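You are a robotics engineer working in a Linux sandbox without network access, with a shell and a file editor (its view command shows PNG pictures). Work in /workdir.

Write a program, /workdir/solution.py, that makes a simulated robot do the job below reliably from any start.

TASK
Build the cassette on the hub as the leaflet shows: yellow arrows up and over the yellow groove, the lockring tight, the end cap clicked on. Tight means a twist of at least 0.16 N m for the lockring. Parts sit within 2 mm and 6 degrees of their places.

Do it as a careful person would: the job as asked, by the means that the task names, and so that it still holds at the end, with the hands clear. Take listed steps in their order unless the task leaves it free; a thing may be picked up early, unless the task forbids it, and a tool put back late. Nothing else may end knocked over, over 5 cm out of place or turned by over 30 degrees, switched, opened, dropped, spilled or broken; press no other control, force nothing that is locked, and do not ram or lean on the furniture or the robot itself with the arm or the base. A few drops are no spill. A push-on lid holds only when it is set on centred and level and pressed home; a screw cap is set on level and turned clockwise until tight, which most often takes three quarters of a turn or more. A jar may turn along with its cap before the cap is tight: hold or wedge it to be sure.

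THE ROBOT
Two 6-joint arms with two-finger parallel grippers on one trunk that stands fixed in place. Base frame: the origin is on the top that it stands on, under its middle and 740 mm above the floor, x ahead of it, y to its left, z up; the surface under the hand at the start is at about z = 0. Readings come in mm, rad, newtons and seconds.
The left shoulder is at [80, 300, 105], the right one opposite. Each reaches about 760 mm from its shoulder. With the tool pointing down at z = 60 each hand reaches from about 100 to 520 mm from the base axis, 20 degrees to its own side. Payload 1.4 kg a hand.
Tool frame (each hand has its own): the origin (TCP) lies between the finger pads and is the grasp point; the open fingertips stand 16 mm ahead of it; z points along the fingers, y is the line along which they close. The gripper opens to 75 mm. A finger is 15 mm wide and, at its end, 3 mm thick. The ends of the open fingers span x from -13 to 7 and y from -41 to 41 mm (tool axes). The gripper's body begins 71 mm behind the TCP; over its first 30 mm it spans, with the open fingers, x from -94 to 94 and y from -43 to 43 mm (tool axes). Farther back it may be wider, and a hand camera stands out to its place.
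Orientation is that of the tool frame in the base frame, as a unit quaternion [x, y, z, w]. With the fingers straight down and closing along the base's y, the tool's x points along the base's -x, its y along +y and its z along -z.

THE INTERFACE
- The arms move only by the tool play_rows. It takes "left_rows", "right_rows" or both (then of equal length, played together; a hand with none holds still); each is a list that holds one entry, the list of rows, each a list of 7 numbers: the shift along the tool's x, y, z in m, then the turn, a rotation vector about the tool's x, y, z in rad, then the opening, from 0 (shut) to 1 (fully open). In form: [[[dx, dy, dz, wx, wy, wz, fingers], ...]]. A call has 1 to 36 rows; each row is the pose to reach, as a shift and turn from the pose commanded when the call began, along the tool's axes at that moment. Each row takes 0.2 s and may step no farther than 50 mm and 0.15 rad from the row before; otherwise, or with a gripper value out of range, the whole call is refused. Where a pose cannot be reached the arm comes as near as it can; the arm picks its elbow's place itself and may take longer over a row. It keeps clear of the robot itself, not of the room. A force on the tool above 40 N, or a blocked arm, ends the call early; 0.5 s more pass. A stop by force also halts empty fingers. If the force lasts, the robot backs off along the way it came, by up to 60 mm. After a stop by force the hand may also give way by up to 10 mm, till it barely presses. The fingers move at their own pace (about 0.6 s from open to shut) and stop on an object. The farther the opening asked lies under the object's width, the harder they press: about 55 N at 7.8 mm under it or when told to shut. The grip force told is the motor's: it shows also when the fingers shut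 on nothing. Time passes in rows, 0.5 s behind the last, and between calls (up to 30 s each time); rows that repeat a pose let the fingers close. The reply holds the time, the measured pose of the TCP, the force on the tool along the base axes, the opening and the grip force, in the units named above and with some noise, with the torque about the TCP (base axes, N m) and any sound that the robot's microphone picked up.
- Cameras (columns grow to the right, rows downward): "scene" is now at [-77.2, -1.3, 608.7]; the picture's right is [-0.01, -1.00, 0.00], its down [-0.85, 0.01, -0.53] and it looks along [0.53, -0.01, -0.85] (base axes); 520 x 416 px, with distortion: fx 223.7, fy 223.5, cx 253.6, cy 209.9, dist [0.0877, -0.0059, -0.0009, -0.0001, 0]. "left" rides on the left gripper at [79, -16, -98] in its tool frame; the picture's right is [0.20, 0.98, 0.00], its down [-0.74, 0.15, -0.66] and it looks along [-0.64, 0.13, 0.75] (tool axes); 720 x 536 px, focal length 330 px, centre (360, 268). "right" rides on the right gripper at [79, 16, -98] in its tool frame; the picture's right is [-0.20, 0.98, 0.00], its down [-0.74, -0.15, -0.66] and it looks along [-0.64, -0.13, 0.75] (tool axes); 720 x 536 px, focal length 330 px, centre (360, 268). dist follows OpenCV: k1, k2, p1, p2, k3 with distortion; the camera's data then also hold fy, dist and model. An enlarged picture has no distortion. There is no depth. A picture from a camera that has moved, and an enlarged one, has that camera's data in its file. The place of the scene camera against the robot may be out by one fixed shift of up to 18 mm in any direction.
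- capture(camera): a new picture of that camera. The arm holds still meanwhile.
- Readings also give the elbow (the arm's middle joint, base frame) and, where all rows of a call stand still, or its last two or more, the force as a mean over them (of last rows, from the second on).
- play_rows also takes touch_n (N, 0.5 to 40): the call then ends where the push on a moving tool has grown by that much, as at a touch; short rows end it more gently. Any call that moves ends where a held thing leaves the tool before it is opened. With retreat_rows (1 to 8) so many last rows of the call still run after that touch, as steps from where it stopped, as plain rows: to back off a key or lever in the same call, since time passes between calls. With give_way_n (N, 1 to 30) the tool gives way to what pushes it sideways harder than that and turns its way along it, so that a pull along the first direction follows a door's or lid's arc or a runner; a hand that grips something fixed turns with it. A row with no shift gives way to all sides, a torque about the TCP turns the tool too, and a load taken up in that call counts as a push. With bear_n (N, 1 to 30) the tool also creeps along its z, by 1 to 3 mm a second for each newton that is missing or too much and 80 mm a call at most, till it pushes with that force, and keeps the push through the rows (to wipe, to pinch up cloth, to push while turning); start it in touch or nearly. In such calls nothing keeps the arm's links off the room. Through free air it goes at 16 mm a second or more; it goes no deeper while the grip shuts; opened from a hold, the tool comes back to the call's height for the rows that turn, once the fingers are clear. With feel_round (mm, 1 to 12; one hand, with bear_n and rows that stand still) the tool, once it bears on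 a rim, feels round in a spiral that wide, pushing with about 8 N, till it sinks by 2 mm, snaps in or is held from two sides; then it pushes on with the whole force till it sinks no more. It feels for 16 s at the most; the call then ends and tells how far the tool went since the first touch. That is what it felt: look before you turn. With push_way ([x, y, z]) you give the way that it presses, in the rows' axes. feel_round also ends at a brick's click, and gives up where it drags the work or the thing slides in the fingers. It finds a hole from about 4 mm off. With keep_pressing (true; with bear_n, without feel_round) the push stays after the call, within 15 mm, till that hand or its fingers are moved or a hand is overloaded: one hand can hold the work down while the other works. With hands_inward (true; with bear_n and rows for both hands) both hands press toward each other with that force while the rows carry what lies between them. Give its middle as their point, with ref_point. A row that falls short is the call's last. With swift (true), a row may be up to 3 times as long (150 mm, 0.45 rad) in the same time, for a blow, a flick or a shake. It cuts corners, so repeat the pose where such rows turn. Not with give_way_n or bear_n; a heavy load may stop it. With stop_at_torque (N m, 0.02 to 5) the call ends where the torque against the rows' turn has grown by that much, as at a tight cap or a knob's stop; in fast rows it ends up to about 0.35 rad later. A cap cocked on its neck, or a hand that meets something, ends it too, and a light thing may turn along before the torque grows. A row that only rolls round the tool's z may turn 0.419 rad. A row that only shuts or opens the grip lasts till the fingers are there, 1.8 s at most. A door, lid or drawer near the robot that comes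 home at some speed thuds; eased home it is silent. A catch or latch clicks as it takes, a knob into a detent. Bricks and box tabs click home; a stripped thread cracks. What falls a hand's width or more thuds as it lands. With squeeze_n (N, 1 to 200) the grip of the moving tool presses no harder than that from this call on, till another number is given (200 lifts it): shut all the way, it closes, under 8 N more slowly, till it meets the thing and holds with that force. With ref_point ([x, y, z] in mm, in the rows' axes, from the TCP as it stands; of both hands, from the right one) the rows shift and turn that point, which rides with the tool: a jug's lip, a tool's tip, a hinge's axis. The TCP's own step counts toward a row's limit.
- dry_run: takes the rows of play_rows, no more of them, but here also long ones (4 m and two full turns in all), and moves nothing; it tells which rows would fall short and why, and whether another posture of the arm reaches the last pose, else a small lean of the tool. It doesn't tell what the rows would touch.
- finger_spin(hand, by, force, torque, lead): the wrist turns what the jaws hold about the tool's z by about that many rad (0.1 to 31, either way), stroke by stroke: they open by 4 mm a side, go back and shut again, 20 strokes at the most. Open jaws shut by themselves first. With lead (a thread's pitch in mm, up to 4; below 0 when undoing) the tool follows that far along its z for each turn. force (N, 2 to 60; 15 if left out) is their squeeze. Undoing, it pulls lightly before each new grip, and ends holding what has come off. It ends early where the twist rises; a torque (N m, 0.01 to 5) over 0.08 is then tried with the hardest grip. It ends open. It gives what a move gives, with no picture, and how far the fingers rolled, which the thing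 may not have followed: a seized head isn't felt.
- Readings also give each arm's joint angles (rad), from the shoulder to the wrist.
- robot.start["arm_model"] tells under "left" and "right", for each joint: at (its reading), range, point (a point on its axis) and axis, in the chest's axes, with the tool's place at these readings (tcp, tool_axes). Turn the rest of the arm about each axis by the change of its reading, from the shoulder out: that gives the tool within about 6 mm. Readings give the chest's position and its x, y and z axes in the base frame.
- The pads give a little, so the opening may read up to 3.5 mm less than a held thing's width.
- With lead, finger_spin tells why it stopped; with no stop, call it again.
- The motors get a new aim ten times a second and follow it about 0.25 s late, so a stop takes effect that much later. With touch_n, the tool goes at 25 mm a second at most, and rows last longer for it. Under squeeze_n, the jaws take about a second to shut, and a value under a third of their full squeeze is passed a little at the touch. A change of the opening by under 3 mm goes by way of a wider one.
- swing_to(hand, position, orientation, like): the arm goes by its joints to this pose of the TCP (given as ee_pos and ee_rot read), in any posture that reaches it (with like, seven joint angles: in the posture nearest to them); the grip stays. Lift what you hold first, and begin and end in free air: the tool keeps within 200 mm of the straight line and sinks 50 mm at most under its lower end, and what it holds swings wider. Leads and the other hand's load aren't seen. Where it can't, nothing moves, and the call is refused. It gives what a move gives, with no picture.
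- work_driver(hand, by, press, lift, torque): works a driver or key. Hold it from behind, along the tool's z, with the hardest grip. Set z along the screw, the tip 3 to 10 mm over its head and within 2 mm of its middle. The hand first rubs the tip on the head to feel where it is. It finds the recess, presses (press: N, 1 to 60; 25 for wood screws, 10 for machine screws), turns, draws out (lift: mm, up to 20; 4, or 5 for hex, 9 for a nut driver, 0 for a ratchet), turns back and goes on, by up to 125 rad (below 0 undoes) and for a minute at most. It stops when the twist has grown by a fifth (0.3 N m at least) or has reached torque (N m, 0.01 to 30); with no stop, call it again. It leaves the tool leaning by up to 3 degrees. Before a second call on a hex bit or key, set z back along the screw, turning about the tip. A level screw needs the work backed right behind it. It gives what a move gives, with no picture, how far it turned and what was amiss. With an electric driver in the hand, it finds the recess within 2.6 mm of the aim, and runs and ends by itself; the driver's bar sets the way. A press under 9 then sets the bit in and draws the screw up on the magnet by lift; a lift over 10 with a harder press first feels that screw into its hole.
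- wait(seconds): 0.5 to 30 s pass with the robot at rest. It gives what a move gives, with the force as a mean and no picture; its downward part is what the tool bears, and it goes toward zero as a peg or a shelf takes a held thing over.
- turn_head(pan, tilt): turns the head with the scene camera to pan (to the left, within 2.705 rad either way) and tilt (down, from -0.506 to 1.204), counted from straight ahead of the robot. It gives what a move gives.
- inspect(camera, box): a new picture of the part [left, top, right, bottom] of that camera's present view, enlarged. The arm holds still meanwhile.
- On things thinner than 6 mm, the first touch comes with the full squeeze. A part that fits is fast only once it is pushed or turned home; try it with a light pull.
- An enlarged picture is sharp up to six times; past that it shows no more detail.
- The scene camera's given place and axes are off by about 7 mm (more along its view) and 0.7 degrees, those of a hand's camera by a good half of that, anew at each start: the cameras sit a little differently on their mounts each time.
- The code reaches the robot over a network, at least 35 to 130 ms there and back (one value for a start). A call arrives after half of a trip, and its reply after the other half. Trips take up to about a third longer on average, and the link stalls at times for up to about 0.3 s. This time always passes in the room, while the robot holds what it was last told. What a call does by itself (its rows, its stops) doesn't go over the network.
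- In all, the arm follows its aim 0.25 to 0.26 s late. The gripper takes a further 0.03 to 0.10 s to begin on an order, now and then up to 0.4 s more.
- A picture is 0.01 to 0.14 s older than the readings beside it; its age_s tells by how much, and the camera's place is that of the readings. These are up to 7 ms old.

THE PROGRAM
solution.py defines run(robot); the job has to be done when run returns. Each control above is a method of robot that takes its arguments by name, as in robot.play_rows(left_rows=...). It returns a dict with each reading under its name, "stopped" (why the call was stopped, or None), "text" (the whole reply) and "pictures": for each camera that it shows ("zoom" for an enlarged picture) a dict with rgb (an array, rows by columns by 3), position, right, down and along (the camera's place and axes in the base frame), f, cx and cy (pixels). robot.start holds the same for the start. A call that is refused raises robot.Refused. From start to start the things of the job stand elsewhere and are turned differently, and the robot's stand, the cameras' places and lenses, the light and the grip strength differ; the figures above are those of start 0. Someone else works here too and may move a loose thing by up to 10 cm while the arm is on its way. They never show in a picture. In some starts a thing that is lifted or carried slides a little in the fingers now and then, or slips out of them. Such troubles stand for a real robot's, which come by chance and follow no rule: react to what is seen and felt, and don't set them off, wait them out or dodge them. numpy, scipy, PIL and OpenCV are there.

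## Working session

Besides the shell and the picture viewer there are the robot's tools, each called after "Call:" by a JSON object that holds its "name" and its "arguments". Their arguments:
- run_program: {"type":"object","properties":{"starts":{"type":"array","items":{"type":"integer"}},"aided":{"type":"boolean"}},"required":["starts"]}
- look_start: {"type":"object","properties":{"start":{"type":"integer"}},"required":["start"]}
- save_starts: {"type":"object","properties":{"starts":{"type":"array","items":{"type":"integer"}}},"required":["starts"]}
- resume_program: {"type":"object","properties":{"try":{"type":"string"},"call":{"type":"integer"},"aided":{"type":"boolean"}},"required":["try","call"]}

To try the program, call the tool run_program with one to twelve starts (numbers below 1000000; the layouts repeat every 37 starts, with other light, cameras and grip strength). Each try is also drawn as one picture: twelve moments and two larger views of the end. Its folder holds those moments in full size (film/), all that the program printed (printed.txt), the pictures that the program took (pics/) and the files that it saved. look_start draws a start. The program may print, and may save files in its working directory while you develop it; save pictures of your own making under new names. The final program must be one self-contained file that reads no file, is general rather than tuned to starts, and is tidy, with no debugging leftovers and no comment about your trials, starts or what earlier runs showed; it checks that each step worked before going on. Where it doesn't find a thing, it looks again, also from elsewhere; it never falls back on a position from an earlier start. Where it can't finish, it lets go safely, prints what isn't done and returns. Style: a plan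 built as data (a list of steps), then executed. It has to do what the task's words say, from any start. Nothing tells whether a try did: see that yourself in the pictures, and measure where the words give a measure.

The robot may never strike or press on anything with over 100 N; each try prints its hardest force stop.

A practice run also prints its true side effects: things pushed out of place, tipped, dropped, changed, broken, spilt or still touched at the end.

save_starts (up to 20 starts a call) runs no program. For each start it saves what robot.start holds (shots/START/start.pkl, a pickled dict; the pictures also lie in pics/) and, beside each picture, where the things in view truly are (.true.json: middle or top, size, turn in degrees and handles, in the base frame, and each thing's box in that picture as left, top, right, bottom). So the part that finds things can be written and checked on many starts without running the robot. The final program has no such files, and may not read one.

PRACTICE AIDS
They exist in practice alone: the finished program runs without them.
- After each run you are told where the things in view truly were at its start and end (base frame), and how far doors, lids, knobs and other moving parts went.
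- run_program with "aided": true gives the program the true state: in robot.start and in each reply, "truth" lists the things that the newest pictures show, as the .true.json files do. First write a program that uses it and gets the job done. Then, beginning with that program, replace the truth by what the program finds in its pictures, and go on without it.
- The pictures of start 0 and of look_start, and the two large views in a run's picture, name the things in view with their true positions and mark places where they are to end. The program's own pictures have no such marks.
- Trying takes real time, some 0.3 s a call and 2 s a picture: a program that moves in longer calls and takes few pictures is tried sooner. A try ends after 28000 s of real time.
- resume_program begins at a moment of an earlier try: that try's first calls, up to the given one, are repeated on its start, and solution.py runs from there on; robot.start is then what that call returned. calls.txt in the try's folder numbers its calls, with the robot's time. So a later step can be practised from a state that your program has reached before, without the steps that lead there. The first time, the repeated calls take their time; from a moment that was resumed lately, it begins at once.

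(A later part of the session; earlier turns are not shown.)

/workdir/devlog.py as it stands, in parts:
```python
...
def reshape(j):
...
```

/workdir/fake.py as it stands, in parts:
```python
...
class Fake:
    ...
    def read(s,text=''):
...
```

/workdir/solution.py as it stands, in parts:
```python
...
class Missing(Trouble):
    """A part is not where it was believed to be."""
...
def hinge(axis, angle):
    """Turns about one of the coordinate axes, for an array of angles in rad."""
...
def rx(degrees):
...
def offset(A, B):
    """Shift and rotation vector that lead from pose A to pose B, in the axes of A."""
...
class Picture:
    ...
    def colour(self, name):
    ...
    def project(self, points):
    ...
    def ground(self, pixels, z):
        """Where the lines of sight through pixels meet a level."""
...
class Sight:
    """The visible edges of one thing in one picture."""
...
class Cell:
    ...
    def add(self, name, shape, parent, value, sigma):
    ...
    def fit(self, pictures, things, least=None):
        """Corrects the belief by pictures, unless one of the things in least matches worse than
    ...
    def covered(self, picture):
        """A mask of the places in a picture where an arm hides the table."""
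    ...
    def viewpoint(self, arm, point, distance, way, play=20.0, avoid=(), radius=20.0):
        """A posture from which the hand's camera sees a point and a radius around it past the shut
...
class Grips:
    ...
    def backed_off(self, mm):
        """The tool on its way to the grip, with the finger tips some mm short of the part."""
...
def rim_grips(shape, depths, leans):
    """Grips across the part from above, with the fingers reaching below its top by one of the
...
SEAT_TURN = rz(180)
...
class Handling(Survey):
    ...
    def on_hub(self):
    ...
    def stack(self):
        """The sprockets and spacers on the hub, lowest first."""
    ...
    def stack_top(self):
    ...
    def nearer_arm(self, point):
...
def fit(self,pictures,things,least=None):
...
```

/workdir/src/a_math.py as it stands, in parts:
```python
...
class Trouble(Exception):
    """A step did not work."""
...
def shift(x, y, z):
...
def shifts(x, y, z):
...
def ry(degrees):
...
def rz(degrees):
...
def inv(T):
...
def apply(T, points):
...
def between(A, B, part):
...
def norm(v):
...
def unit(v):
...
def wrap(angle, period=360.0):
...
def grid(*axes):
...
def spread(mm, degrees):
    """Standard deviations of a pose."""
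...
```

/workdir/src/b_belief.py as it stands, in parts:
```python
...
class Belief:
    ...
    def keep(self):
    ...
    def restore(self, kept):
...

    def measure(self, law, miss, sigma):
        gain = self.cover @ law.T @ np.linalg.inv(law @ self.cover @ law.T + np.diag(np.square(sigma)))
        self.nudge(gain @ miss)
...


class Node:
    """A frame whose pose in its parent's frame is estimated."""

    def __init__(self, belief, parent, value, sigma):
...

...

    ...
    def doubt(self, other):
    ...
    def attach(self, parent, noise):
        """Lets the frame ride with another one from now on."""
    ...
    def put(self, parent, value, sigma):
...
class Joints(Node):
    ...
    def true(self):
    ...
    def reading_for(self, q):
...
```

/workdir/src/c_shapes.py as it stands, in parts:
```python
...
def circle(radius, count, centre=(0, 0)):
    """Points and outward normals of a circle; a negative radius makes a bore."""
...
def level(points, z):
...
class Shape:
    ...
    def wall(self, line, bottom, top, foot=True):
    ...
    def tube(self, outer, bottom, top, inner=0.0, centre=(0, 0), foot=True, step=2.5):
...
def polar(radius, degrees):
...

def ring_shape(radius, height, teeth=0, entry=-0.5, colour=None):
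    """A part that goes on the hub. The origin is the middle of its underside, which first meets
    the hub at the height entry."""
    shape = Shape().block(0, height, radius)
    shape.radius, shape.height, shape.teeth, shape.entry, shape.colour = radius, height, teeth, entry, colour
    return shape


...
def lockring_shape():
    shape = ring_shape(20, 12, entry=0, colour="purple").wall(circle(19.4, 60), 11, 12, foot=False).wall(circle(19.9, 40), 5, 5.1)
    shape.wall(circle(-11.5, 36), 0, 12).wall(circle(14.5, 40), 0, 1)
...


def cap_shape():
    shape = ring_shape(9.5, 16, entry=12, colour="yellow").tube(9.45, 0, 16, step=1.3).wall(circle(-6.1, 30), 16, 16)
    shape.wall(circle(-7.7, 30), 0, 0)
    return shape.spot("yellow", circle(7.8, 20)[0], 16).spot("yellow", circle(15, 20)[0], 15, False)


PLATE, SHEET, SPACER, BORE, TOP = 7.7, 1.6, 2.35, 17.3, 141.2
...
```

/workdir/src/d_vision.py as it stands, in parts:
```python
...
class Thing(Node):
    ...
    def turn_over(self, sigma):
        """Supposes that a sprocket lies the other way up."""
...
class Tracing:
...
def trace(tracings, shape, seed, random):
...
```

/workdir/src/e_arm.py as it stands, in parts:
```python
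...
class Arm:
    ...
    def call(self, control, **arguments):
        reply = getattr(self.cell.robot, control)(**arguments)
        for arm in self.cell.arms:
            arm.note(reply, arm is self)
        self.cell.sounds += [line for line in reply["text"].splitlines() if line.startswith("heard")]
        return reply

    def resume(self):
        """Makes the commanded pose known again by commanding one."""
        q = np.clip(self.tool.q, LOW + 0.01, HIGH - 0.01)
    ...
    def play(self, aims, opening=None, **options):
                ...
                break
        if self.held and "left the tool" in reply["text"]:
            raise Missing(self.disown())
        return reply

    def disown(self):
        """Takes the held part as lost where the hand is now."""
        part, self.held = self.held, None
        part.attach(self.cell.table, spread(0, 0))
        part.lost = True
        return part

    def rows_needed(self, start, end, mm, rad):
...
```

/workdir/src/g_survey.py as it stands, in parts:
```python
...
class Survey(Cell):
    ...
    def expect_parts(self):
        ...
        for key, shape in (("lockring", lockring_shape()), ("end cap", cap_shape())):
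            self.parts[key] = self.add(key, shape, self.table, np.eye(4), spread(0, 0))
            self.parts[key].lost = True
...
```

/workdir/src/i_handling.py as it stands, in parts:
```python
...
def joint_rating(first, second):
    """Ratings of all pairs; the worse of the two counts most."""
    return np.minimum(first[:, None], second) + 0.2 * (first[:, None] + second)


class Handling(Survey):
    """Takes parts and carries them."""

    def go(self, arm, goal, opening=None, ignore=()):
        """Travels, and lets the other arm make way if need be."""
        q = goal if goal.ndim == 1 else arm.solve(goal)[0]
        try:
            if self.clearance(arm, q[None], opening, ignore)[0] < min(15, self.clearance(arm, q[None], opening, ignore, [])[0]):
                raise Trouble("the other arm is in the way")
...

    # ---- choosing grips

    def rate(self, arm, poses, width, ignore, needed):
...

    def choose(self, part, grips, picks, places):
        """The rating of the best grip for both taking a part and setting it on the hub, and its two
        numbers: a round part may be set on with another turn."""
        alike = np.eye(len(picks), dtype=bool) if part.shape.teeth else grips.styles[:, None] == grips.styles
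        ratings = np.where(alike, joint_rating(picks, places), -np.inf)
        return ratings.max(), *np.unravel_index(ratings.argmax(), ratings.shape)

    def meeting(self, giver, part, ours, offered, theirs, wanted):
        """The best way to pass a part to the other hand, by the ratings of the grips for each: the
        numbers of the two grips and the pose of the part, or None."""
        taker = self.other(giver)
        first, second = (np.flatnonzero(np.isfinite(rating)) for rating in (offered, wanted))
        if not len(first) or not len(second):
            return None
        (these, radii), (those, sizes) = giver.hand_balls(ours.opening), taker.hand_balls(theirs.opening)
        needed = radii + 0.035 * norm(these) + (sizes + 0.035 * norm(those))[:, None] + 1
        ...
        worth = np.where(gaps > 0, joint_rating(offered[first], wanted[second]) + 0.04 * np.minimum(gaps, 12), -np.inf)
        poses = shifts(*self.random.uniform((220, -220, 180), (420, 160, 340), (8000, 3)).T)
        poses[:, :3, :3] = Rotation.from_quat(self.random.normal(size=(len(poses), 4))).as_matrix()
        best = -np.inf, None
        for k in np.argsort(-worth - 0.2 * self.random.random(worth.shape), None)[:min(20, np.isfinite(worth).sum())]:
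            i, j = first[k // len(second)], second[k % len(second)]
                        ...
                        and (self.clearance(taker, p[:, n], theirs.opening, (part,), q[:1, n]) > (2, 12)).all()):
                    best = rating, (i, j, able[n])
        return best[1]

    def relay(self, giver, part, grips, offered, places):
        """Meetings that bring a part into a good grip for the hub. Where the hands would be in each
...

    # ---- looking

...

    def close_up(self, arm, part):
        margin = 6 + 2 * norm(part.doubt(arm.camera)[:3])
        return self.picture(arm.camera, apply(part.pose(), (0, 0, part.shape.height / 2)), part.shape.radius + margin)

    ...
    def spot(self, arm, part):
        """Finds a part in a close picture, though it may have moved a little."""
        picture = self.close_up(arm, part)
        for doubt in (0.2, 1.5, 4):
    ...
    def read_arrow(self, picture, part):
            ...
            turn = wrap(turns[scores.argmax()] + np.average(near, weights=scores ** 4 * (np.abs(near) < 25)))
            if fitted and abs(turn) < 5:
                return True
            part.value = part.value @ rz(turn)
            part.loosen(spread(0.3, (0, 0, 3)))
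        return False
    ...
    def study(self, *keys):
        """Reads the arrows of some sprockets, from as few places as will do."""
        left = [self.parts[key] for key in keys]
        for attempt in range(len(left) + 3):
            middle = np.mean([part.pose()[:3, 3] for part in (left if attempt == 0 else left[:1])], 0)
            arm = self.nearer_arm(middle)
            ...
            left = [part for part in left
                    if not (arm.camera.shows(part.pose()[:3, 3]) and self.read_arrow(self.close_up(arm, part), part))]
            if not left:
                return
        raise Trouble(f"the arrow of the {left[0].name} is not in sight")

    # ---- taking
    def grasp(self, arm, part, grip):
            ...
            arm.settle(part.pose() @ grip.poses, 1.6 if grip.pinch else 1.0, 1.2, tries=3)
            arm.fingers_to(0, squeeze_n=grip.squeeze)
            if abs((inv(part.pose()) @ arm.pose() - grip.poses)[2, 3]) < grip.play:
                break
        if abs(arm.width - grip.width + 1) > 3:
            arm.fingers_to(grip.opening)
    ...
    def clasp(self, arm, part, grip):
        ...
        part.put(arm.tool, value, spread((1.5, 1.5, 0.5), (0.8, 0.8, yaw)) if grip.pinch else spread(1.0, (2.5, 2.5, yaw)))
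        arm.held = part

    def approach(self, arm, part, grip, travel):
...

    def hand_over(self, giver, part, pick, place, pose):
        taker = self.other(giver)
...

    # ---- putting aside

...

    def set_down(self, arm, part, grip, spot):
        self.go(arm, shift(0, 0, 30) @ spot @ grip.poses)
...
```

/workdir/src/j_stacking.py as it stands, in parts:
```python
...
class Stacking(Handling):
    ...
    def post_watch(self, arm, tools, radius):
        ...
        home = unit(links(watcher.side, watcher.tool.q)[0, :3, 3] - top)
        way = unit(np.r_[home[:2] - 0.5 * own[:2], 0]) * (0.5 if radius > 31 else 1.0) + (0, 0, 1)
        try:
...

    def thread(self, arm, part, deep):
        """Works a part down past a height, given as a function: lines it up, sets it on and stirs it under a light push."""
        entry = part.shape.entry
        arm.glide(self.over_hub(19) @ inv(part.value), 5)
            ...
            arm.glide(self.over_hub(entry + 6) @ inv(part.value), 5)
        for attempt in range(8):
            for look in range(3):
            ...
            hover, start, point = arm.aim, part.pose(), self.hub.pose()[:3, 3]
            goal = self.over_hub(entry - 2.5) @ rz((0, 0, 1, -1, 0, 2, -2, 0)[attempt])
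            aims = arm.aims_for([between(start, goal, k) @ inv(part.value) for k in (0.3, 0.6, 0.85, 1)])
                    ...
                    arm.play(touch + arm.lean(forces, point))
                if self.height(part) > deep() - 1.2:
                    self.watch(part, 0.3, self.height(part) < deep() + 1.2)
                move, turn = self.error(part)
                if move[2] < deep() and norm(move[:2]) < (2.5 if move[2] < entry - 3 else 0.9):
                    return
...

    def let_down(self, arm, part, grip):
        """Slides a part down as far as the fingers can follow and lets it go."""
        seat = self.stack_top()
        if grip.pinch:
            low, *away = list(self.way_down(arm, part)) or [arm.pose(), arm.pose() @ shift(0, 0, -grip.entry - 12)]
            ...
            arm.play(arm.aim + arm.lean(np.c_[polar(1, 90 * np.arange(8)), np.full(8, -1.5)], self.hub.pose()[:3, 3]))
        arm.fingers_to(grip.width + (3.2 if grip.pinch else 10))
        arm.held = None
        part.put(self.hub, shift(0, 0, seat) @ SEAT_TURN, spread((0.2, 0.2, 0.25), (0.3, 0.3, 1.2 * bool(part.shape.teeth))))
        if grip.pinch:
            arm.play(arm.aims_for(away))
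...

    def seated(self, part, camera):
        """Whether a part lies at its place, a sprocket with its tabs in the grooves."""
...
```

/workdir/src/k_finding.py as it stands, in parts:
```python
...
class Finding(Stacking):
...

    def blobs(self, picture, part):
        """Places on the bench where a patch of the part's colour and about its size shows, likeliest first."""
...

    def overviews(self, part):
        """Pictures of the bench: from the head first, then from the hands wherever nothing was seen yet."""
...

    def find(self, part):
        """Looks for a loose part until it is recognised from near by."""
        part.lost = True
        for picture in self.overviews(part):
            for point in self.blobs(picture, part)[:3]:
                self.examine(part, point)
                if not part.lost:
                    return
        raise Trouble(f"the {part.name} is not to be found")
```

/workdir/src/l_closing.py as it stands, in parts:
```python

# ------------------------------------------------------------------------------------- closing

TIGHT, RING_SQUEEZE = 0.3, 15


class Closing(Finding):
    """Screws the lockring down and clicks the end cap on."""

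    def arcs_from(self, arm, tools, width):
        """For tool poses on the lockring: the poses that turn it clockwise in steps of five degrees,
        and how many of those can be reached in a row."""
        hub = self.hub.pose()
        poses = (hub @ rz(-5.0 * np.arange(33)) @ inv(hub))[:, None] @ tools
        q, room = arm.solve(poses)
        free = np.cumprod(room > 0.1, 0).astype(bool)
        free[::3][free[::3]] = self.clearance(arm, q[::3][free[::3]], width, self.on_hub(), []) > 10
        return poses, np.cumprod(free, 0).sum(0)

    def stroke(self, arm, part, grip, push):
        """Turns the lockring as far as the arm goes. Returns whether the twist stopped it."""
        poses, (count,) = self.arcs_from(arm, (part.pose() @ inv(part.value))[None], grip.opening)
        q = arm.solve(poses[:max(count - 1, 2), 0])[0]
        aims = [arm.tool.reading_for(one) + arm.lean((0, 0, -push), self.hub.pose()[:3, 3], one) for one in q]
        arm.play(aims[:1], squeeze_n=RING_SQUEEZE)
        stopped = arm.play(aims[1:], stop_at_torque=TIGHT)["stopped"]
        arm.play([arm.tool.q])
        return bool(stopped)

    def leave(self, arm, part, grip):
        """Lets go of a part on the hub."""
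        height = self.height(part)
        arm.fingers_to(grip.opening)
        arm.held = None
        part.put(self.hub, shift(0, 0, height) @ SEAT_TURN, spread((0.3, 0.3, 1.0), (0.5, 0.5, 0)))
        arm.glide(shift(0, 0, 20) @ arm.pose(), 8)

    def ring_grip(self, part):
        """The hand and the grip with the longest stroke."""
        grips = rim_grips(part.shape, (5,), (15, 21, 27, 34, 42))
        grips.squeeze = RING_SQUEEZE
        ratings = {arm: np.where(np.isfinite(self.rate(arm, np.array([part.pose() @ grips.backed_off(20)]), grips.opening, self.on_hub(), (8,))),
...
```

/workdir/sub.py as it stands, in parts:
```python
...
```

```bash
cd /workdir; python - <<'EOF'
exec(open('sub.py').read())
f='src/i_handling.py'
sub(f,"""    return np.minimum(first[:, None], second) + 0.2 * (first[:, None] + second)
""","""    return np.minimum(first[:, None], second) + 0.2 * (first[:, None] + second)


def alike(part, grips):
    \"\"\"Which grips can stand in for each other: a round part may be set down with another turn.\"\"\"
    return np.eye(len(grips.styles), dtype=bool) if part.shape.teeth else grips.styles[:, None] == grips.styles


def only_best(ratings, within):
    return np.where(ratings > ratings.max() - within, ratings, -np.inf)
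""","""    # ---- choosing grips
""","""    def carrier(self, part):
        return next((arm for arm in self.arms if arm.held is part), None)

    def withdraw(self):
        \"\"\"Takes the hands out of close quarters after something went wrong.\"\"\"
        for arm in sorted(self.arms, key=lambda arm: bool(arm.held)):
            if self.clearance(arm, arm.tool.true()[None])[0] < 15:
                if arm.held:
                    goal = shift(0, 0, np.clip(self.over_hub(22)[2, 3] - arm.held.pose()[2, 3], 10, 60)) @ arm.pose()
                else:
                    arm.fingers_to(max(arm.opening, arm.width + 4))
                    goal = arm.pose() @ shift(0, 0, -30)
                for share in (1, 0.5):
                    if arm.solve(between(arm.pose(), goal, share))[1] > 0.01:
                        arm.glide(between(arm.pose(), goal, share), 6)
                        break

    # ---- choosing grips
""")
swap(f,"    def choose(self","        taker = self.other(giver)\n        first,",'''    def choose(self, part, grips, picks, places):
        """The rating of the best grip for both taking a part and setting it down, and its number for each."""
        ratings = np.where(alike(part, grips), joint_rating(picks, places), -np.inf)
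        return ratings.max(), *np.unravel_index(ratings.argmax(), ratings.shape)

    def poses_in_air(self):
        """Random poses in the free room between the arms."""
        poses = shifts(*self.random.uniform((220, -220, 180), (420, 160, 340), (8000, 3)).T)
        poses[:, :3, :3] = Rotation.from_quat(self.random.normal(size=(len(poses), 4))).as_matrix()
        return poses

    def meeting(self, giver, part, ours, offered, theirs, wanted):
        """The best way to pass a part to the other hand, by the ratings of the grips for each: the
        two grips and the pose of the part, or None."""
''')
sub(f,"""        poses = shifts(*self.random.uniform((220, -220, 180), (420, 160, 340), (8000, 3)).T)
        poses[:, :3, :3] = Rotation.from_quat(self.random.normal(size=(len(poses), 4))).as_matrix()
        best = -np.inf, None
""","""        poses, best = self.poses_in_air(), (-np.inf, None)
""","best = rating, (i, j, able[n])","best = rating, (ours[i], theirs[j], able[n])")
swap(f,"    def relay(self","    # ---- looking",'''    def relay(self, giver, part, ours, offered):
        """Meetings that bring a part into a good grip for the hub. Where the hands would be in each
        other's way, they pass it to and fro by pinches, about a third of a turn further each time."""
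        finals, pinches, meetings = placing_grips(part.shape), pinch_grips(part.shape), []
        places = np.array([np.where(alike(part, finals), self.rate_places(arm, part, finals), -np.inf).max(1) for arm in self.arms])
        places = dict(zip(self.arms, only_best(places, 0.4)))
        for _ in range(5 * np.isfinite(offered).any()):
            taker = self.other(giver)
            last = self.meeting(giver, part, ours, offered, finals, places[taker])
            if last:
                return meetings + [last]
            off = np.abs(wrap(pinches.sides() - ours.sides()[offered.argmax()] - 120))
            further = np.where(off < 75, 1.5 - pinches.costs - (off - 12).clip(0) / 30, -np.inf)
            meetings.append(self.meeting(giver, part, ours, offered, pinches, further))
            if not meetings[-1]:
                break
            giver, ours, offered = taker, meetings[-1][1][None], np.array([1.5])
        return []

''')
sub(f,"""            if fitted and abs(turn) < 5:
                return True
""","""            if fitted and abs(turn) < 5:
                part.unread = False
                return True
""","""        \"\"\"Reads the arrows of some sprockets, from as few places as will do.\"\"\"
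        left = [self.parts[key] for key in keys]
        for attempt in range(len(left) + 3):
""","""        \"\"\"Reads the arrows of some sprockets, from as few places as will do. One whose arrow does
        not show is taken as lost.\"\"\"
        left = [self.parts[key] for key in keys]
        for attempt in range(len(left) + 3):
""","""        raise Trouble(f"the arrow of the {left[0].name} is not in sight")
""","""        for part in left:
            part.lost = True

    def read_in_hand(self, arm, part):
        \"\"\"Shows a held sprocket to the head's camera, one face after the other, until its arrow is read.\"\"\"
        eye = self.scene.pose()[:3, 3]
        for _ in range(6):
            part.turn_over(spread(1.2, 2.5))
            poses = self.poses_in_air()
            q, room = arm.solve(poses @ inv(part.value))
            facing = (poses[:, :3, 2] * unit(eye - poses[:, :3, 3])).sum(1).clip(None, 0.85) * (room > 0.15)
            some = np.argsort(-facing)[:60]
            hidden = [arm.hides(apply(poses[k], level(circle(21, 12)[0], 0)), eye, q[k]).mean() for k in some]
            best = some[(facing[some] - hidden - 2 * (self.clearance(arm, q[some], others=[]) < 30)).argmax()]
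            self.other(arm).travel(RESTING)
            arm.travel(q[best])
            self.look_round(arm)
            if self.read_arrow(self.close_up(self.scene, part), part):
                return
        raise Trouble(f"the arrow of the {part.name} is not in sight")
""","""    def close_up(self, arm, part):
        margin = 6 + 2 * norm(part.doubt(arm.camera)[:3])
        return self.picture(arm.camera,""","""    def close_up(self, camera, part):
        margin = 6 + 2 * norm(part.doubt(camera)[:3])
        return self.picture(camera,""","picture = self.close_up(arm, part)","picture = self.close_up(arm.camera, part)",
"self.read_arrow(self.close_up(arm, part), part)","self.read_arrow(self.close_up(arm.camera, part), part)",
"""            arm.fingers_to(0, squeeze_n=grip.squeeze)
            if abs""","""            if grip.kind == "edge":
                arm.glide(part.pose() @ shift(0, 0, -11) @ grip.poses, 2)
            arm.fingers_to(0, squeeze_n=grip.squeeze)
            if abs""","if abs(arm.width - grip.width + 1) > 3:","if abs(arm.width - grip.width + 1) > (6 if grip.kind == \"edge\" else 3):",
"        arm.held = part\n","        arm.held, arm.hold = part, grip\n")
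swap(f,"    def hand_over(self","    # ---- putting aside",'''    def hand_over(self, part, pick, place, pose):
        giver = self.carrier(part)
        taker = self.other(giver)
        self.go(giver, pose @ inv(part.value))
        self.look_round(giver)
        self.spot(giver, part)
        self.approach(taker, part, place, Arm.travel)
        self.grasp(taker, part, place)
        self.clasp(taker, part, place)
        giver.held = None
        giver.fingers_to(pick.opening)
        giver.glide(giver.pose() @ shift(0, 0, -pick.entry - 25), 8)

    def pass_on(self, part, meetings=()):
        """Passes a held part from hand to hand until the grip suits the hub. Where no meetings are
        given, or one has failed, they are planned from the grip as it is."""
        for _ in range(3):
            arm = self.carrier(part)
            try:
                meetings = meetings or self.relay(arm, part, arm.hold.like(inv(part.value)[None]), np.array([1.5]))
                for meeting in meetings:
                    self.hand_over(part, *meeting)
            except Trouble:
                if not self.carrier(part):
                    raise
                self.withdraw()
                meetings = ()
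            if meetings:
                if not part.shape.teeth:
                    arm = self.carrier(part)
                    turns = arm.hold.like(rz(np.arange(0, 360, 10)) @ arm.hold.poses)
                    part.value = part.value @ rz(-10 * self.rate_places(arm, part, turns).argmax())
                return
        raise Trouble(f"the {part.name} cannot be brought into a good grip")

    def fetch(self, part):
        """Gets a part into a hand that can set it on the hub. Returns False if it lies too awkwardly."""
        grips = placing_grips(part.shape)
        picks = {arm: self.rate_picks(arm, part, grips) for arm in self.arms}
        choices = {arm: self.choose(part, grips, picks[arm], self.rate_places(arm, part, grips)) for arm in self.arms}
        arm = max(self.arms, key=lambda arm: choices[arm][0] + 0.1 * arm.side)
        rating, pick, place = choices[arm]
        if rating < 0.95 and grips.pinch:
            relays = {giver: self.relay(giver, part, grips, offered)
                      for giver, offered in zip(self.arms, only_best(np.array(list(picks.values())), 0.5))}
            giver = min(self.arms, key=lambda arm: len(relays[arm]) or np.inf)
            if relays[giver] and rating < 1.1 - 0.15 * len(relays[giver]):
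                self.take(giver, part, relays[giver][0][0])
                self.pass_on(part, relays[giver])
                return True
        if np.isfinite(rating):
            self.take(arm, part, grips[pick])
            part.value = part.value @ grips.poses[pick] @ inv(grips.poses[place])
        return np.isfinite(rating)

    def scoop(self, part):
        """Takes a sprocket or a spacer that lies anyhow with the grip that has most room, and passes it on."""
        offers = []
        for grips in (edge_grips(part.shape), pinch_grips(part.shape), placing_grips(part.shape)):
            fingers = apply(part.pose() @ grips.poses, [(-1.5, side * (grips.opening / 2 + 2), 8) for side in (-1, 1)])
            room = self.room_at(fingers.reshape(-1, 3), part).reshape(-1, 2).min(1)
            offers += [(self.rate_picks(arm, part, grips) + 0.05 * room.clip(0, 11), arm, grips) for arm in self.arms]
        ratings, arm, grips = max(offers, key=lambda offer: offer[0].max())
        if np.isinf(ratings.max()):
            raise Trouble(f"no hand reaches the {part.name}")
        self.take(arm, part, grips[(ratings + 0.1 * self.random.random(len(ratings))).argmax()])
        self.spot(arm, part)
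        if part.unread:
            self.read_in_hand(arm, part)
        self.pass_on(part)

''')
swap(f,"    def set_down(self",None,'''    def set_down(self, part, spot):
        arm = self.carrier(part)
        self.go(arm, shift(0, 0, 30) @ spot @ inv(part.value))
        self.look_round(arm)
        self.recognise(self.close_up(arm.camera, part), part)
        arm.glide(shift(0, 0, 6) @ spot @ inv(part.value), 5)
        arm.settle(shift(0, 0, 4) @ spot, 2.5, 3, part.value, 2)
        arm.glide(shift(0, 0, -1) @ spot @ inv(part.value), 2)
        arm.held = None
        arm.fingers_to(arm.hold.opening)
        part.put(self.table, inv(self.table.pose()) @ shift(*part.pose()[:2, 3], self.table.pose()[2, 3]), spread((3, 3, 1), (1, 1, 0)))
        arm.glide(shift(0, 0, 10) @ arm.pose() @ shift(0, 0, -25 - arm.hold.entry * arm.hold.pinch), 6)

    def put_aside(self, arm):
        """Lays down what a hand holds, as flat as the grip allows. It has to be found again."""
        part = arm.held
        turn, tilt, spin, gap = grid(np.arange(0, 360, 30), np.arange(0, 181, 20), np.arange(0, 360, 30), (1, 7)).T
        upright, slope = polar(1, tilt).T
        spots = self.free_spot(part) @ shifts(0, 0, gap + part.shape.radius * slope - part.shape.height * upright.clip(None, 0))
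        spots = spots @ rz(turn) @ ry(tilt) @ rz(spin)
        tools = np.array([spots, shift(0, 0, 30) @ spots]) @ inv(part.value)
        ratings = self.rate(arm, tools, arm.hold.opening, (part,), (2, 8)) - 2 * slope - gap / 15
        if np.isinf(ratings.max()):
            raise Trouble(f"there is no place to lay the {part.name} down")
        self.set_down(part, spots[ratings.argmax()])
        part.lost, part.unread = True, bool(part.shape.teeth)

    def stand_up(self, part):
        """Stands the lockring or the end cap upright at a free spot. If it has to be turned over, it changes hands."""
        spot, tops, unders = self.free_spot(part), placing_grips(part.shape), underside_grips(part.shape)
        settings = {arm: self.rate_picks(arm, part, tops, spot) for arm in self.arms}
        (rating, pick, place), arm = max(((self.choose(part, tops, self.rate_picks(arm, part, tops), settings[arm]), arm)
                                          for arm in self.arms), key=lambda choice: choice[0][0])
        if np.isfinite(rating):
            self.take(arm, part, tops[pick])
            part.value = part.value @ tops.poses[pick] @ inv(tops.poses[place])
            return self.set_down(part, spot)
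        offers = [(self.rate_picks(arm, part, grips), arm, grips) for arm in self.arms for grips in (unders, tops)]
        for picks, arm, grips in sorted(offers, key=lambda offer: -offer[0].max()):
            meeting = self.meeting(arm, part, grips, picks, tops, settings[self.other(arm)])
            if meeting:
                self.take(arm, part, meeting[0])
                self.hand_over(part, *meeting)
                return self.set_down(part, spot)
        raise Trouble(f"no hand reaches the {part.name}")
''')
EOF
git -C /workdir status 2>/dev/null | head -1; ls src
```

```text
a_math.py
b_belief.py
c_shapes.py
d_vision.py
e_arm.py
f_cell.py
g_survey.py
h_grips.py
i_handling.py
j_stacking.py
k_finding.py
l_closing.py
```

```bash
cd /workdir; grep -n "measure(" src/*.py; python - <<'EOF'
exec(open('sub.py').read())
sub('src/e_arm.py',"""        if self.held and "left the tool" in reply["text"]:
            raise Missing(self.disown())
        return reply

    def disown(self):
        \"\"\"Takes the held part as lost where the hand is now.\"\"\"
        part, self.held = self.held, None
        part.attach(self.cell.table, spread(0, 0))
        part.lost = True
        return part
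""","""        for arm in self.cell.arms:
            if arm.held and f"({arm.name} hand): the held thing left" in reply["text"]:
                part, arm.held = arm.held, None
                part.attach(self.cell.table, spread(0, 0))
                raise Missing(part)
        return reply
""")
swap('src/b_belief.py',"\n    def measure(self","\n\nclass Node:","")
sub('src/g_survey.py',"self.add(key, shape, self.table, np.eye(4), spread(0, 0))","self.add(key, shape, None, np.eye(4), spread(0, 0))")
sub('src/c_shapes.py','''def ring_shape(radius, height, teeth=0, entry=-0.5, colour=None):
    """A part that goes on the hub. The origin is the middle of its underside, which first meets
    the hub at the height entry."""''','''def ring_shape(radius, height, teeth=0, entry=-0.5, engaged=-4.0, colour=None):
    """A part that goes on the hub. The origin is the middle of its underside, which first meets
    the hub at the height entry and is surely on it at the height engaged."""''',
"shape.radius, shape.height, shape.teeth, shape.entry, shape.colour = radius, height, teeth, entry, colour",
"shape.radius, shape.height, shape.teeth, shape.colour = radius, height, teeth, colour\n    shape.entry, shape.engaged = entry, engaged",
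'''shape = ring_shape(20, 12, entry=0, colour="purple").wall(circle(19.4, 60), 11, 12, foot=False).wall(circle(19.9, 40), 5, 5.1)''',
'''shape = ring_shape(20, 12, entry=0, engaged=0.4, colour="purple")
    shape.wall(circle(19.4, 60), 11, 12, foot=False).wall(circle(19.9, 40), 5, 5.1)''',
'''shape = ring_shape(9.5, 16, entry=12, colour="yellow").tube(9.45, 0, 16, step=1.3).wall(circle(-6.1, 30), 16, 16)
    shape.wall(circle(-7.7, 30), 0, 0)''','''shape = ring_shape(9.5, 16, entry=12, engaged=9.5, colour="yellow")
    shape.tube(9.45, 0, 16, step=1.3).wall(circle(-6.1, 30), 16, 16).wall(circle(-7.7, 30), 0, 0)''')
f='src/j_stacking.py'
sub(f,"0.5 if radius > 31 else 1.0","0.5 if radius > SMALL else 1.0",'''    def thread(self, arm, part, deep):
        """Works a part down past a height, given as a function: lines it up, sets it on and stirs it under a light push."""
''','''    def deep_enough(self, arm, part):
        """The height down to which a part has to be worked before it is let go."""
        if part.shape.colour or arm.hold.pinch:
            return part.shape.engaged
        return max(part.shape.engaged, self.stack_top() + 0.7, self.finger_floor(arm, part) + 0.8)

    def thread(self, arm, part):
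        """Works a part onto the hub: lines it up, sets it on and stirs it under a light push."""
''',"for attempt in range(8):","for attempt in range(6):","(0, 0, 1, -1, 0, 2, -2, 0)[attempt]","(0, 0, 1, -1, 2, -2)[attempt]",
"""                if self.height(part) > deep() - 1.2:
                    self.watch(part, 0.3, self.height(part) < deep() + 1.2)
                move, turn = self.error(part)
                if move[2] < deep() and""","""                excess = self.height(part) - self.deep_enough(arm, part)
                if excess > -1.2:
                    self.watch(part, 0.3, excess < 1.2)
                move, turn = self.error(part)
                if move[2] < self.deep_enough(arm, part) and""",
"def let_down(self, arm, part, grip):","def let_down(self, arm, part):","        seat = self.stack_top()\n        if grip.pinch:","        seat, grip = self.stack_top(), arm.hold\n        if grip.pinch:",
"""        arm.fingers_to(grip.width + (3.2 if grip.pinch else 10))
        arm.held = None
        part.put(self.hub, shift(0, 0, seat) @ SEAT_TURN, spread((0.2, 0.2, 0.25), (0.3, 0.3, 1.2 * bool(part.shape.teeth))))
""","""        arm.held = None
        arm.fingers_to(grip.width + (3.2 if grip.pinch else 10))
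        self.expect_seated(part)
""")
swap(f,"    def seated(self",None,'''    def expect_seated(self, part):
        sigma = spread((0.2, 0.2, 0.25), (0.3, 0.3, 1.2 * bool(part.shape.teeth)))
        part.put(self.hub, shift(0, 0, self.stack_top()) @ SEAT_TURN, sigma)

    def seated(self, part, camera, mm):
        """Whether a part lies within some mm of its seat, a sprocket with its tabs in the grooves."""
        place, (picture,) = part.value, self.hub_pictures(part, [camera])
        kept = self.belief.keep()
        if self.fit([picture], [part, self.hub], {part: 0.38}):
            error = offset(place, part.value)
            if abs(error[2]) < mm and norm(error[3:5]) < mm / 27:
                return True
        self.belief.restore(kept)
        return False

    def press(self, part, gap, newtons):
        """Presses a part on the hub down with the finger tips, which stand a gap apart."""
        grips, top = rim_grips(ring_shape(gap / 2, part.shape.height), (0,), (15, 27, 42)), self.hub.pose()[:3, 3]
        tools = np.array([self.over_hub(height) @ grips.poses for height in (self.height(part), 20)])
        ratings = {arm: self.rate(arm, tools, gap, self.on_hub(), (3, 8)) - grips.costs + 0.3 * self.random.random(len(grips.costs))
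                   for arm in self.arms}
        arm = max(self.arms, key=lambda arm: ratings[arm].max())
        low, high = tools[:, ratings[arm].argmax()]
        self.go(arm, high, gap)
        self.look_round(arm)
        self.fit(self.hub_pictures(part, [arm.camera]), [self.hub], {self.hub: 0.35})
        arm.settle(high, 0.8, 1.0, tries=4)
        above = arm.aim
        arm.glide(low, 4)
        arm.play(arm.aim + arm.lean(np.vstack([STIR[::2] * (1, 1, 2), np.linspace((0, 0, -3), (0, 0, -newtons), 8)]), top))
        arm.play(arm.ramp(arm.aim, above, 10))
        self.watchers = [arm.camera, self.scene]
''')
f='src/k_finding.py'
swap(f,"    def blobs(self","    def overviews(self",'''    def on_bench(self, points):
        x, y, _ = apply(inv(self.stand.pose()), points).T
        return (points[..., 0] > 20) & (x < 290) & (y > -560) & (y < 370)

    def blobs(self, picture, part):
        """Poses at which a patch of the part's colour and about its size shows, likeliest first."""
        shape, eye, found = part.shape, picture.camera.pose()[:3, 3], []
        mask = cv2.morphologyEx((picture.colour(shape.colour) > 0.5).astype(np.uint8), cv2.MORPH_CLOSE, np.ones((3, 3)))
        _, _, stats, middles = cv2.connectedComponentsWithStats(mask)
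        for area, pixel in zip(stats[1:, 4], middles[1:]):
            point = picture.ground(pixel, self.table.pose()[2, 3] + shape.height / 2)
            point = picture.ground(pixel, self.ground_at(point)[1] + shape.height / 2)
            seen = apply(inv(picture.camera.pose()), point)
            share = area * (seen[2] / picture.focal) ** 2 * seen[2] / norm(seen) / (3 * shape.radius ** 2)
            arrow = norm(apply(inv(self.stand.pose()), point)[:2] - (-33, 0)) < 7 and share < 0.6
            if seen[2] > 0 and 0.15 < share < 2.5 and self.on_bench(point) and not arrow and not self.hidden(point[None], eye, part)[0]:
                found.append((abs(np.log(share)), shift(*point - (0, 0, shape.height / 2))))
        return [pose for _, pose in sorted(found, key=lambda entry: entry[0])]

    def tracing(self, picture, point):
        sights = [Sight(picture, thing, self.hidden) for thing in self.things if thing.shape.walls and not thing.lost]
        return Tracing(picture, point, self.covered(picture, point[2], [self.leaflet]), sights)

    def rings(self, picture, part):
        """Poses at which the edges of a sprocket or a spacer show, likeliest first."""
        tracing, found = self.tracing(picture, picture.ground(picture.size / 2, PLATE)), []
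        points = picture.ground(grid(*(np.arange(0, size, max(2, 2.5 * tracing.zoom)) for size in picture.size)), PLATE)
        points = points[self.on_bench(points)]
        slopes, turns = np.array([(0, 0)] + [(slope, turn) for slope in (28, 60) for turn in range(0, 360, 90)]).T
        tilts = rz(turns) @ ry(slopes)
        scores = np.array([tracing.rate(circle(BORE, 20), shifts(*points.T) @ tilt, 2.5) for tilt in tilts]) * (1 - slopes / 220)[:, None]
        for _ in range(min(10, len(points))):
            tilt, k = np.unravel_index(scores.argmax(), scores.shape)
            found.append(trace([tracing], part.shape, shift(*points[k]) @ tilts[tilt], self.random))
            scores[:, norm(points - points[k]) < 14] = -1
        return [pose for score, pose in sorted(found, key=lambda entry: -entry[0]) if score > 0.27]

    def candidates(self, picture, part):
        return self.blobs(picture, part) if part.shape.colour else self.rings(picture, part)

    def guesses(self, picture, part, seed):
        """Ways in which a part may lie near a seed pose: the pose, its doubt and a bonus for the likelier ones."""
        shape, toothed = part.shape, bool(part.shape.teeth)
        if shape.colour:
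            middle, down = shift(*apply(seed, (0, 0, shape.height / 2))), shift(0, 0, -shape.height / 2)
            tipped = [rz(yaw) @ ry(25) for yaw in range(0, 360, 90)] + [rz(yaw) @ ry(90) for yaw in range(0, 360, 30)]
            return ([(middle @ turn @ down, spread(4, (3, 3, 0)), bonus) for turn, bonus in ((np.eye(4), 0.03), (rx(180), 0.03))]
                    + [(middle @ turn @ down, spread(5, (14, 14, 0)), 0) for turn in tipped])
        _, pose = trace([self.tracing(picture, seed[:3, 3])], shape, seed, self.random)
        collar = (shape.height - SHEET) * toothed
        below = picture.ground(picture.project(pose[:3, 3]), self.ground_at(pose[:3, 3])[1] - collar / 2)
        flat = shift(*below) @ hinge(2, np.arctan2(pose[1, 0], pose[0, 0]))
        return [(seed, spread(1.5, (3, 3, 3 * toothed)), 0), (pose, spread(2, (5, 5, 3 * toothed)), 0),
                (flat, spread((2, 2, 0.4 + collar / 2), (0.5, 0.5, 3 * toothed)), 0.04)]

    def identify(self, arm, part, seed):
        """Tries the ways in which a part may lie against a close picture."""
        picture = self.picture(arm.camera, apply(seed, (0, 0, part.shape.height / 2)), part.shape.radius + 14)
        kept, best = self.belief.keep(), (0.45, None)
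        for pose, sigma, bonus in self.guesses(picture, part, seed):
            part.put(self.table, inv(self.table.pose()) @ pose, sigma)
            if self.recognise(picture, part) and self.quality[part] + bonus > best[0]:
                best = self.quality[part] + bonus, self.belief.keep()
            self.belief.restore(kept)
        if best[1]:
            self.belief.restore(best[1])
            part.lost, part.unread = False, bool(part.shape.teeth)
            if part.unread:
                if apply(inv(part.pose()), arm.camera.pose()[:3, 3])[2] < 0:
                    part.turn_over(spread(1, 2))
                self.read_arrow(picture, part)

    def open_side(self, point):
        """The direction from which a point near the hub is best seen."""
        away = np.r_[point[:2] - self.hub.pose()[:2, 3], 0]
        return unit(away) * np.clip(1 - norm(away) / 160, 0, 1) * (norm(away) > 20) + (0, 0, 1)

    def examine(self, part, seeds):
        """Has a close look at some poses that lie together, and at what else shows around them."""
        point, face = seeds[0][:3, 3], seeds[0][:3, 2]
        arm = self.nearer_arm(point + (0, -60, 0))
        way = self.open_side(point) + (-0.3, 0, 0) + (0 if part.shape.colour else 0.7 * face * (1, 1, 0))
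        try:
            self.go(arm, self.viewpoint(arm, point, 190, way + 0.15 * self.random.normal(size=3)), SLIT)
        except Trouble:
            return
        picture = self.picture(arm.camera)
        self.fit([picture], self.fixtures)
        for seed in [seed for seed in self.candidates(picture, part) if norm(seed[:2, 3] - point[:2]) < 130][:3] + seeds:
            if part.lost:
                self.identify(arm, part, seed)

''')
swap(f,"    def find(self",None,'''    def find(self, part):
        """Looks for a part until it is recognised from near by: first where it last was, then all over the bench."""
        seeds, seen, part.lost = [part.pose()], part.parent, True
        part.put(self.table, seeds[0], spread(0, 0))
        if norm(self.error(part)[0]) < 80:
            seeds += [self.over_hub(part.shape.entry), self.over_hub(self.stack_top())]
        if seen:
            self.examine(part, seeds)
        for picture in self.overviews(part) if part.lost else ():
            for seed in self.candidates(picture, part)[:3]:
                self.examine(part, [seed])
                if not part.lost:
                    return
        if part.lost:
            raise Trouble(f"the {part.name} is not to be found")
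''')
open('src/l_closing.py','w').write('''

# ------------------------------------------------------------------------------------- closing

STROKE_STEP, RING_SEAT, RING_PITCH = 3.5, -4.1, 1.0


class Closing(Finding):
    """Turns the lockring and pushes the end cap."""

    def arcs_from(self, arm, tools, width):
        """For tool poses on the lockring: the poses that turn it clockwise step by step, and how
        many of those can be reached in a row."""
        hub = self.hub.pose()
        poses = (hub @ rz(-STROKE_STEP * np.arange(42)) @ inv(hub))[:, None] @ tools
        q, room = arm.solve(poses)
        free = np.cumprod(room > 0.1, 0).astype(bool)
        free[::4][free[::4]] = self.clearance(arm, q[::4][free[::4]], width, self.on_hub(), []) > 10
        return poses, np.cumprod(free, 0).sum(0)

    def take_ring(self, part):
        """Grips the lockring on the hub with the hand that can turn it farthest."""
        grips = rim_grips(part.shape, (5,), (15, 21, 27, 34, 42), "twist")
        starts, near = self.over_hub(self.height(part)) @ grips.poses, self.over_hub(self.height(part)) @ grips.backed_off(20)
        ratings = {arm: np.isfinite(self.rate(arm, near[None], grips.opening, self.on_hub(), (8,)))
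                   * (self.arcs_from(arm, starts, grips.opening)[1] - 28 * grips.costs) for arm in self.arms}
        arm = max(self.arms, key=lambda arm: ratings[arm].max())
        part.value = shift(0, 0, self.height(part)) @ SEAT_TURN
        arm.hold = grips[ratings[arm].argmax()]
        self.go(arm, near[ratings[arm].argmax()], grips.opening, self.on_hub())
        self.grasp(arm, part, arm.hold)
        return arm

    def turned(self, arm, start, degrees, push=0.0):
        """Commands that turn the tool clockwise about the hub from a pose, pushing down with some newtons."""
        hub = self.hub.pose()
        postures = arm.solve(hub @ rz(-np.asarray(degrees)) @ inv(hub) @ start)[0]
        return [arm.tool.reading_for(q) + arm.lean((0, 0, -push), hub[:3, 3], q) for q in postures]

    def stroke(self, arm, push):
        """Turns the lockring until the arm's reach or the twist ends it. Returns the degrees turned
        and whether the ring then stood a twist of well over what the task asks for."""
        start, hub = arm.pose(), self.hub.pose()
        count = int(np.clip(self.arcs_from(arm, start[None], arm.hold.opening)[1][0] - 3, 4, 36))
        aims = self.turned(arm, start, STROKE_STEP * np.arange(count + 1), push)
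        arm.play(aims[:1])
        stopped = arm.play(aims[1:], stop_at_torque=0.23)["stopped"]
        here, twists = arm.pose(), []
        for lead in (0, 3, 4.5, 6, 7.5) if stopped else ():
            if max(twists, default=0) < 0.55:
                arm.play(self.turned(arm, here, [lead, lead]))
                twists.append(arm.torque[2])
        arm.play([arm.tool.q])
        return -np.degrees(offset(hub, here @ inv(start) @ hub)[5]), bool(stopped) and max(twists) > 0.45

    def leave(self, arm, part, height):
        """Lets go of a part on the hub."""
        arm.held = None
        arm.fingers_to(arm.hold.opening)
        part.put(self.hub, shift(0, 0, height) @ SEAT_TURN, spread((0.3, 0.3, 0.7), (0.5, 0.5, 0)))
        arm.glide(shift(0, 0, 20) @ arm.pose(), 8)

    def snapped(self, since):
        return any(word in sound for sound in self.sounds[since:] for word in ("snap", "click"))

    def push_home(self, arm, since):
        """Pushes the held end cap ever harder until it snaps, and a little more."""
        rest, top = arm.tool.q, self.hub.pose()[:3, 3]
        for newtons in (3, 6, 9, 12, 15, 18, 22, 26):
            last = self.snapped(since)
            arm.play([rest + arm.lean((0, 0, -newtons), top)] * 2)
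            if last:
                break
        arm.play(arm.ramp(arm.aim, arm.tool.q, 10))
''')
open('src/m_job.py','w').write('''

# ----------------------------------------------------------------------------------------- job

class Job(Closing):
    """The steps of the plan. Each can be begun again from whatever a failed try has left."""

    def clear_away(self, key):
        """Moves a loose part that would end up under the cassette."""
        part = self.parts[key]
        self.find(part)
        if norm(part.pose()[:2, 3] - self.hub.pose()[:2, 3]) < 130:
            self.stand_up(part)

    def lies_on_hub(self, part):
        """Whether a part is on the hub already; if it is lost, it is looked for first."""
        if part.lost:
            self.find(part)
        move, turn = self.error(part)
        return norm(move[:2]) < 3 and move[2] < part.shape.engaged + 1.5 and norm(turn[:2]) < 12

    def pick_up(self, part):
        if part.unread or not self.fetch(part):
            if not part.shape.colour:
                return self.scoop(part)
            self.stand_up(part)
            if not self.fetch(part):
                raise Trouble(f"no hand can take the {part.name} to the hub")

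    def thread_on(self, part):
        """Takes a part and works it onto the hub. Returns the hand, which still holds it."""
        self.pick_up(part)
        regrip = False
        for attempt in range(4):
            if regrip and not part.shape.colour:
                self.pass_on(part)
            arm = self.carrier(part)
            try:
                self.bring(arm, part)
                regrip = arm.hold.pinch and not len(self.way_down(arm, part))
                if not regrip:
                    self.thread(arm, part)
                    return arm
            except Trouble:
                if not arm.held or attempt > 1:
                    raise
                self.withdraw()
                regrip = attempt > 0
        raise Trouble(f"the {part.name} does not go on the hub")

    def mount(self, key):
        """Sets a sprocket or a spacer on the splines and sees that it lies on the stack."""
        part = self.parts[key]
        if self.lies_on_hub(part):
            part.attach(self.table, spread(0, 0))
            self.expect_seated(part)
            self.watchers = [self.scene]
        else:
            self.let_down(self.thread_on(part), part)
        for tamped, mm in enumerate((0.8, 0.8, 1.3)):
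            if tamped:
                self.press(part, 2 * BORE + 4, 7)
            if any(self.seated(part, camera, mm) for camera in self.watchers):
                return
        raise Missing(part)

    def screw_on(self, key):
        """Screws the lockring down until it has been found tight at its seat twice in a row."""
        part, firm = self.parts[key], 0
        if self.lies_on_hub(part):
            part.attach(self.hub, spread(0, 0))
        else:
            arm = self.thread_on(part)
            self.other(arm).travel(RESTING)
            self.stroke(arm, 3)
            self.leave(arm, part, -1.5)
        for _ in range(24):
            arm = self.take_ring(part)
            height = self.height(part)
            degrees, tight = self.stroke(arm, 3 * (height > -2.3))
            self.leave(arm, part, max(height - RING_PITCH * degrees / 360, RING_SEAT))
            self.spot(arm, part)
            firm = firm + 1 if tight and (not firm or degrees < 30) else 0
            if firm > 1:
                break
        if firm < 2 or self.height(part) > RING_SEAT + 1.2:
            raise Trouble("the lockring is not tight at its seat")

    def click_on(self, key):
        """Pushes the end cap on until it snaps."""
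        part = self.parts[key]
        if self.lies_on_hub(part):
            part.attach(self.hub, spread(0, 0))
        else:
            self.since = len(self.sounds)
            arm = self.thread_on(part)
            self.push_home(arm, self.since)
            self.leave(arm, part, 3.5)
            self.spot(arm, part)
        if not self.snapped(self.since):
            self.press(part, 12, 28)
        if not self.snapped(self.since):
            raise Trouble("the end cap has not clicked")

    def stand_clear(self):
        for arm in self.arms:
            arm.travel(RESTING)

    def recover(self, trouble):
        """Frees the hands after a step has failed."""
        self.withdraw()
        for arm in self.arms:
            if arm.held:
                self.put_aside(arm)
        if isinstance(trouble, Missing):
            trouble.part.lost = True

    def perform(self, step, *arguments):
        """Tries a step until it works. Returns whether it did."""
        for _ in range(5):
            try:
                step(self, *arguments)
                return True
            except (Trouble, self.robot.Refused) as trouble:
                print(f"{step.__name__}: {trouble}")
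                try:
                    self.recover(trouble)
                except (Trouble, self.robot.Refused) as further:
                    print(f"recover: {further}")
        return False


LEAFLET_ORDER = "25 s1 23 s2 21 s3 19 s4 17 s5 15 s6 14 s7 13 12 11".split()
PLAN = [
    (Job.open_view,),
    (Job.find_fixtures,),
    (Job.calibrate,),
    (Job.clear_away, "lockring"),
    (Job.clear_away, "end cap"),
    (Job.study, "14", "13", "12", "11"),
    (Job.study, "25", "23", "21", "19", "17", "15"),
    *((Job.mount, key) for key in LEAFLET_ORDER),
    (Job.screw_on, "lockring"),
    (Job.click_on, "end cap"),
    (Job.stand_clear,),
]


def run(robot):
    job = Job(robot)
    for done, step in enumerate(PLAN):
        if not job.perform(*step):
            print("Not done:", "; ".join(" ".join([step.__name__, *arguments]) for step, *arguments in PLAN[done:]))
            job.perform(Job.stand_clear)
            return
    print("The cassette is built.")
''')
EOF
cat build.py; python build.py && python -c "import solution" && wc -l solution.py
```

```text
src/b_belief.py:37:    def measure(self, law, miss, sigma):
import sys,glob
s=''.join(open(f).read() for f in sorted(glob.glob('/workdir/src/*.py')))
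for f in sys.argv[1:]: s+='\n\n'+open(f).read()
open('/workdir/solution.py','w').write(s)
2421 solution.py
```

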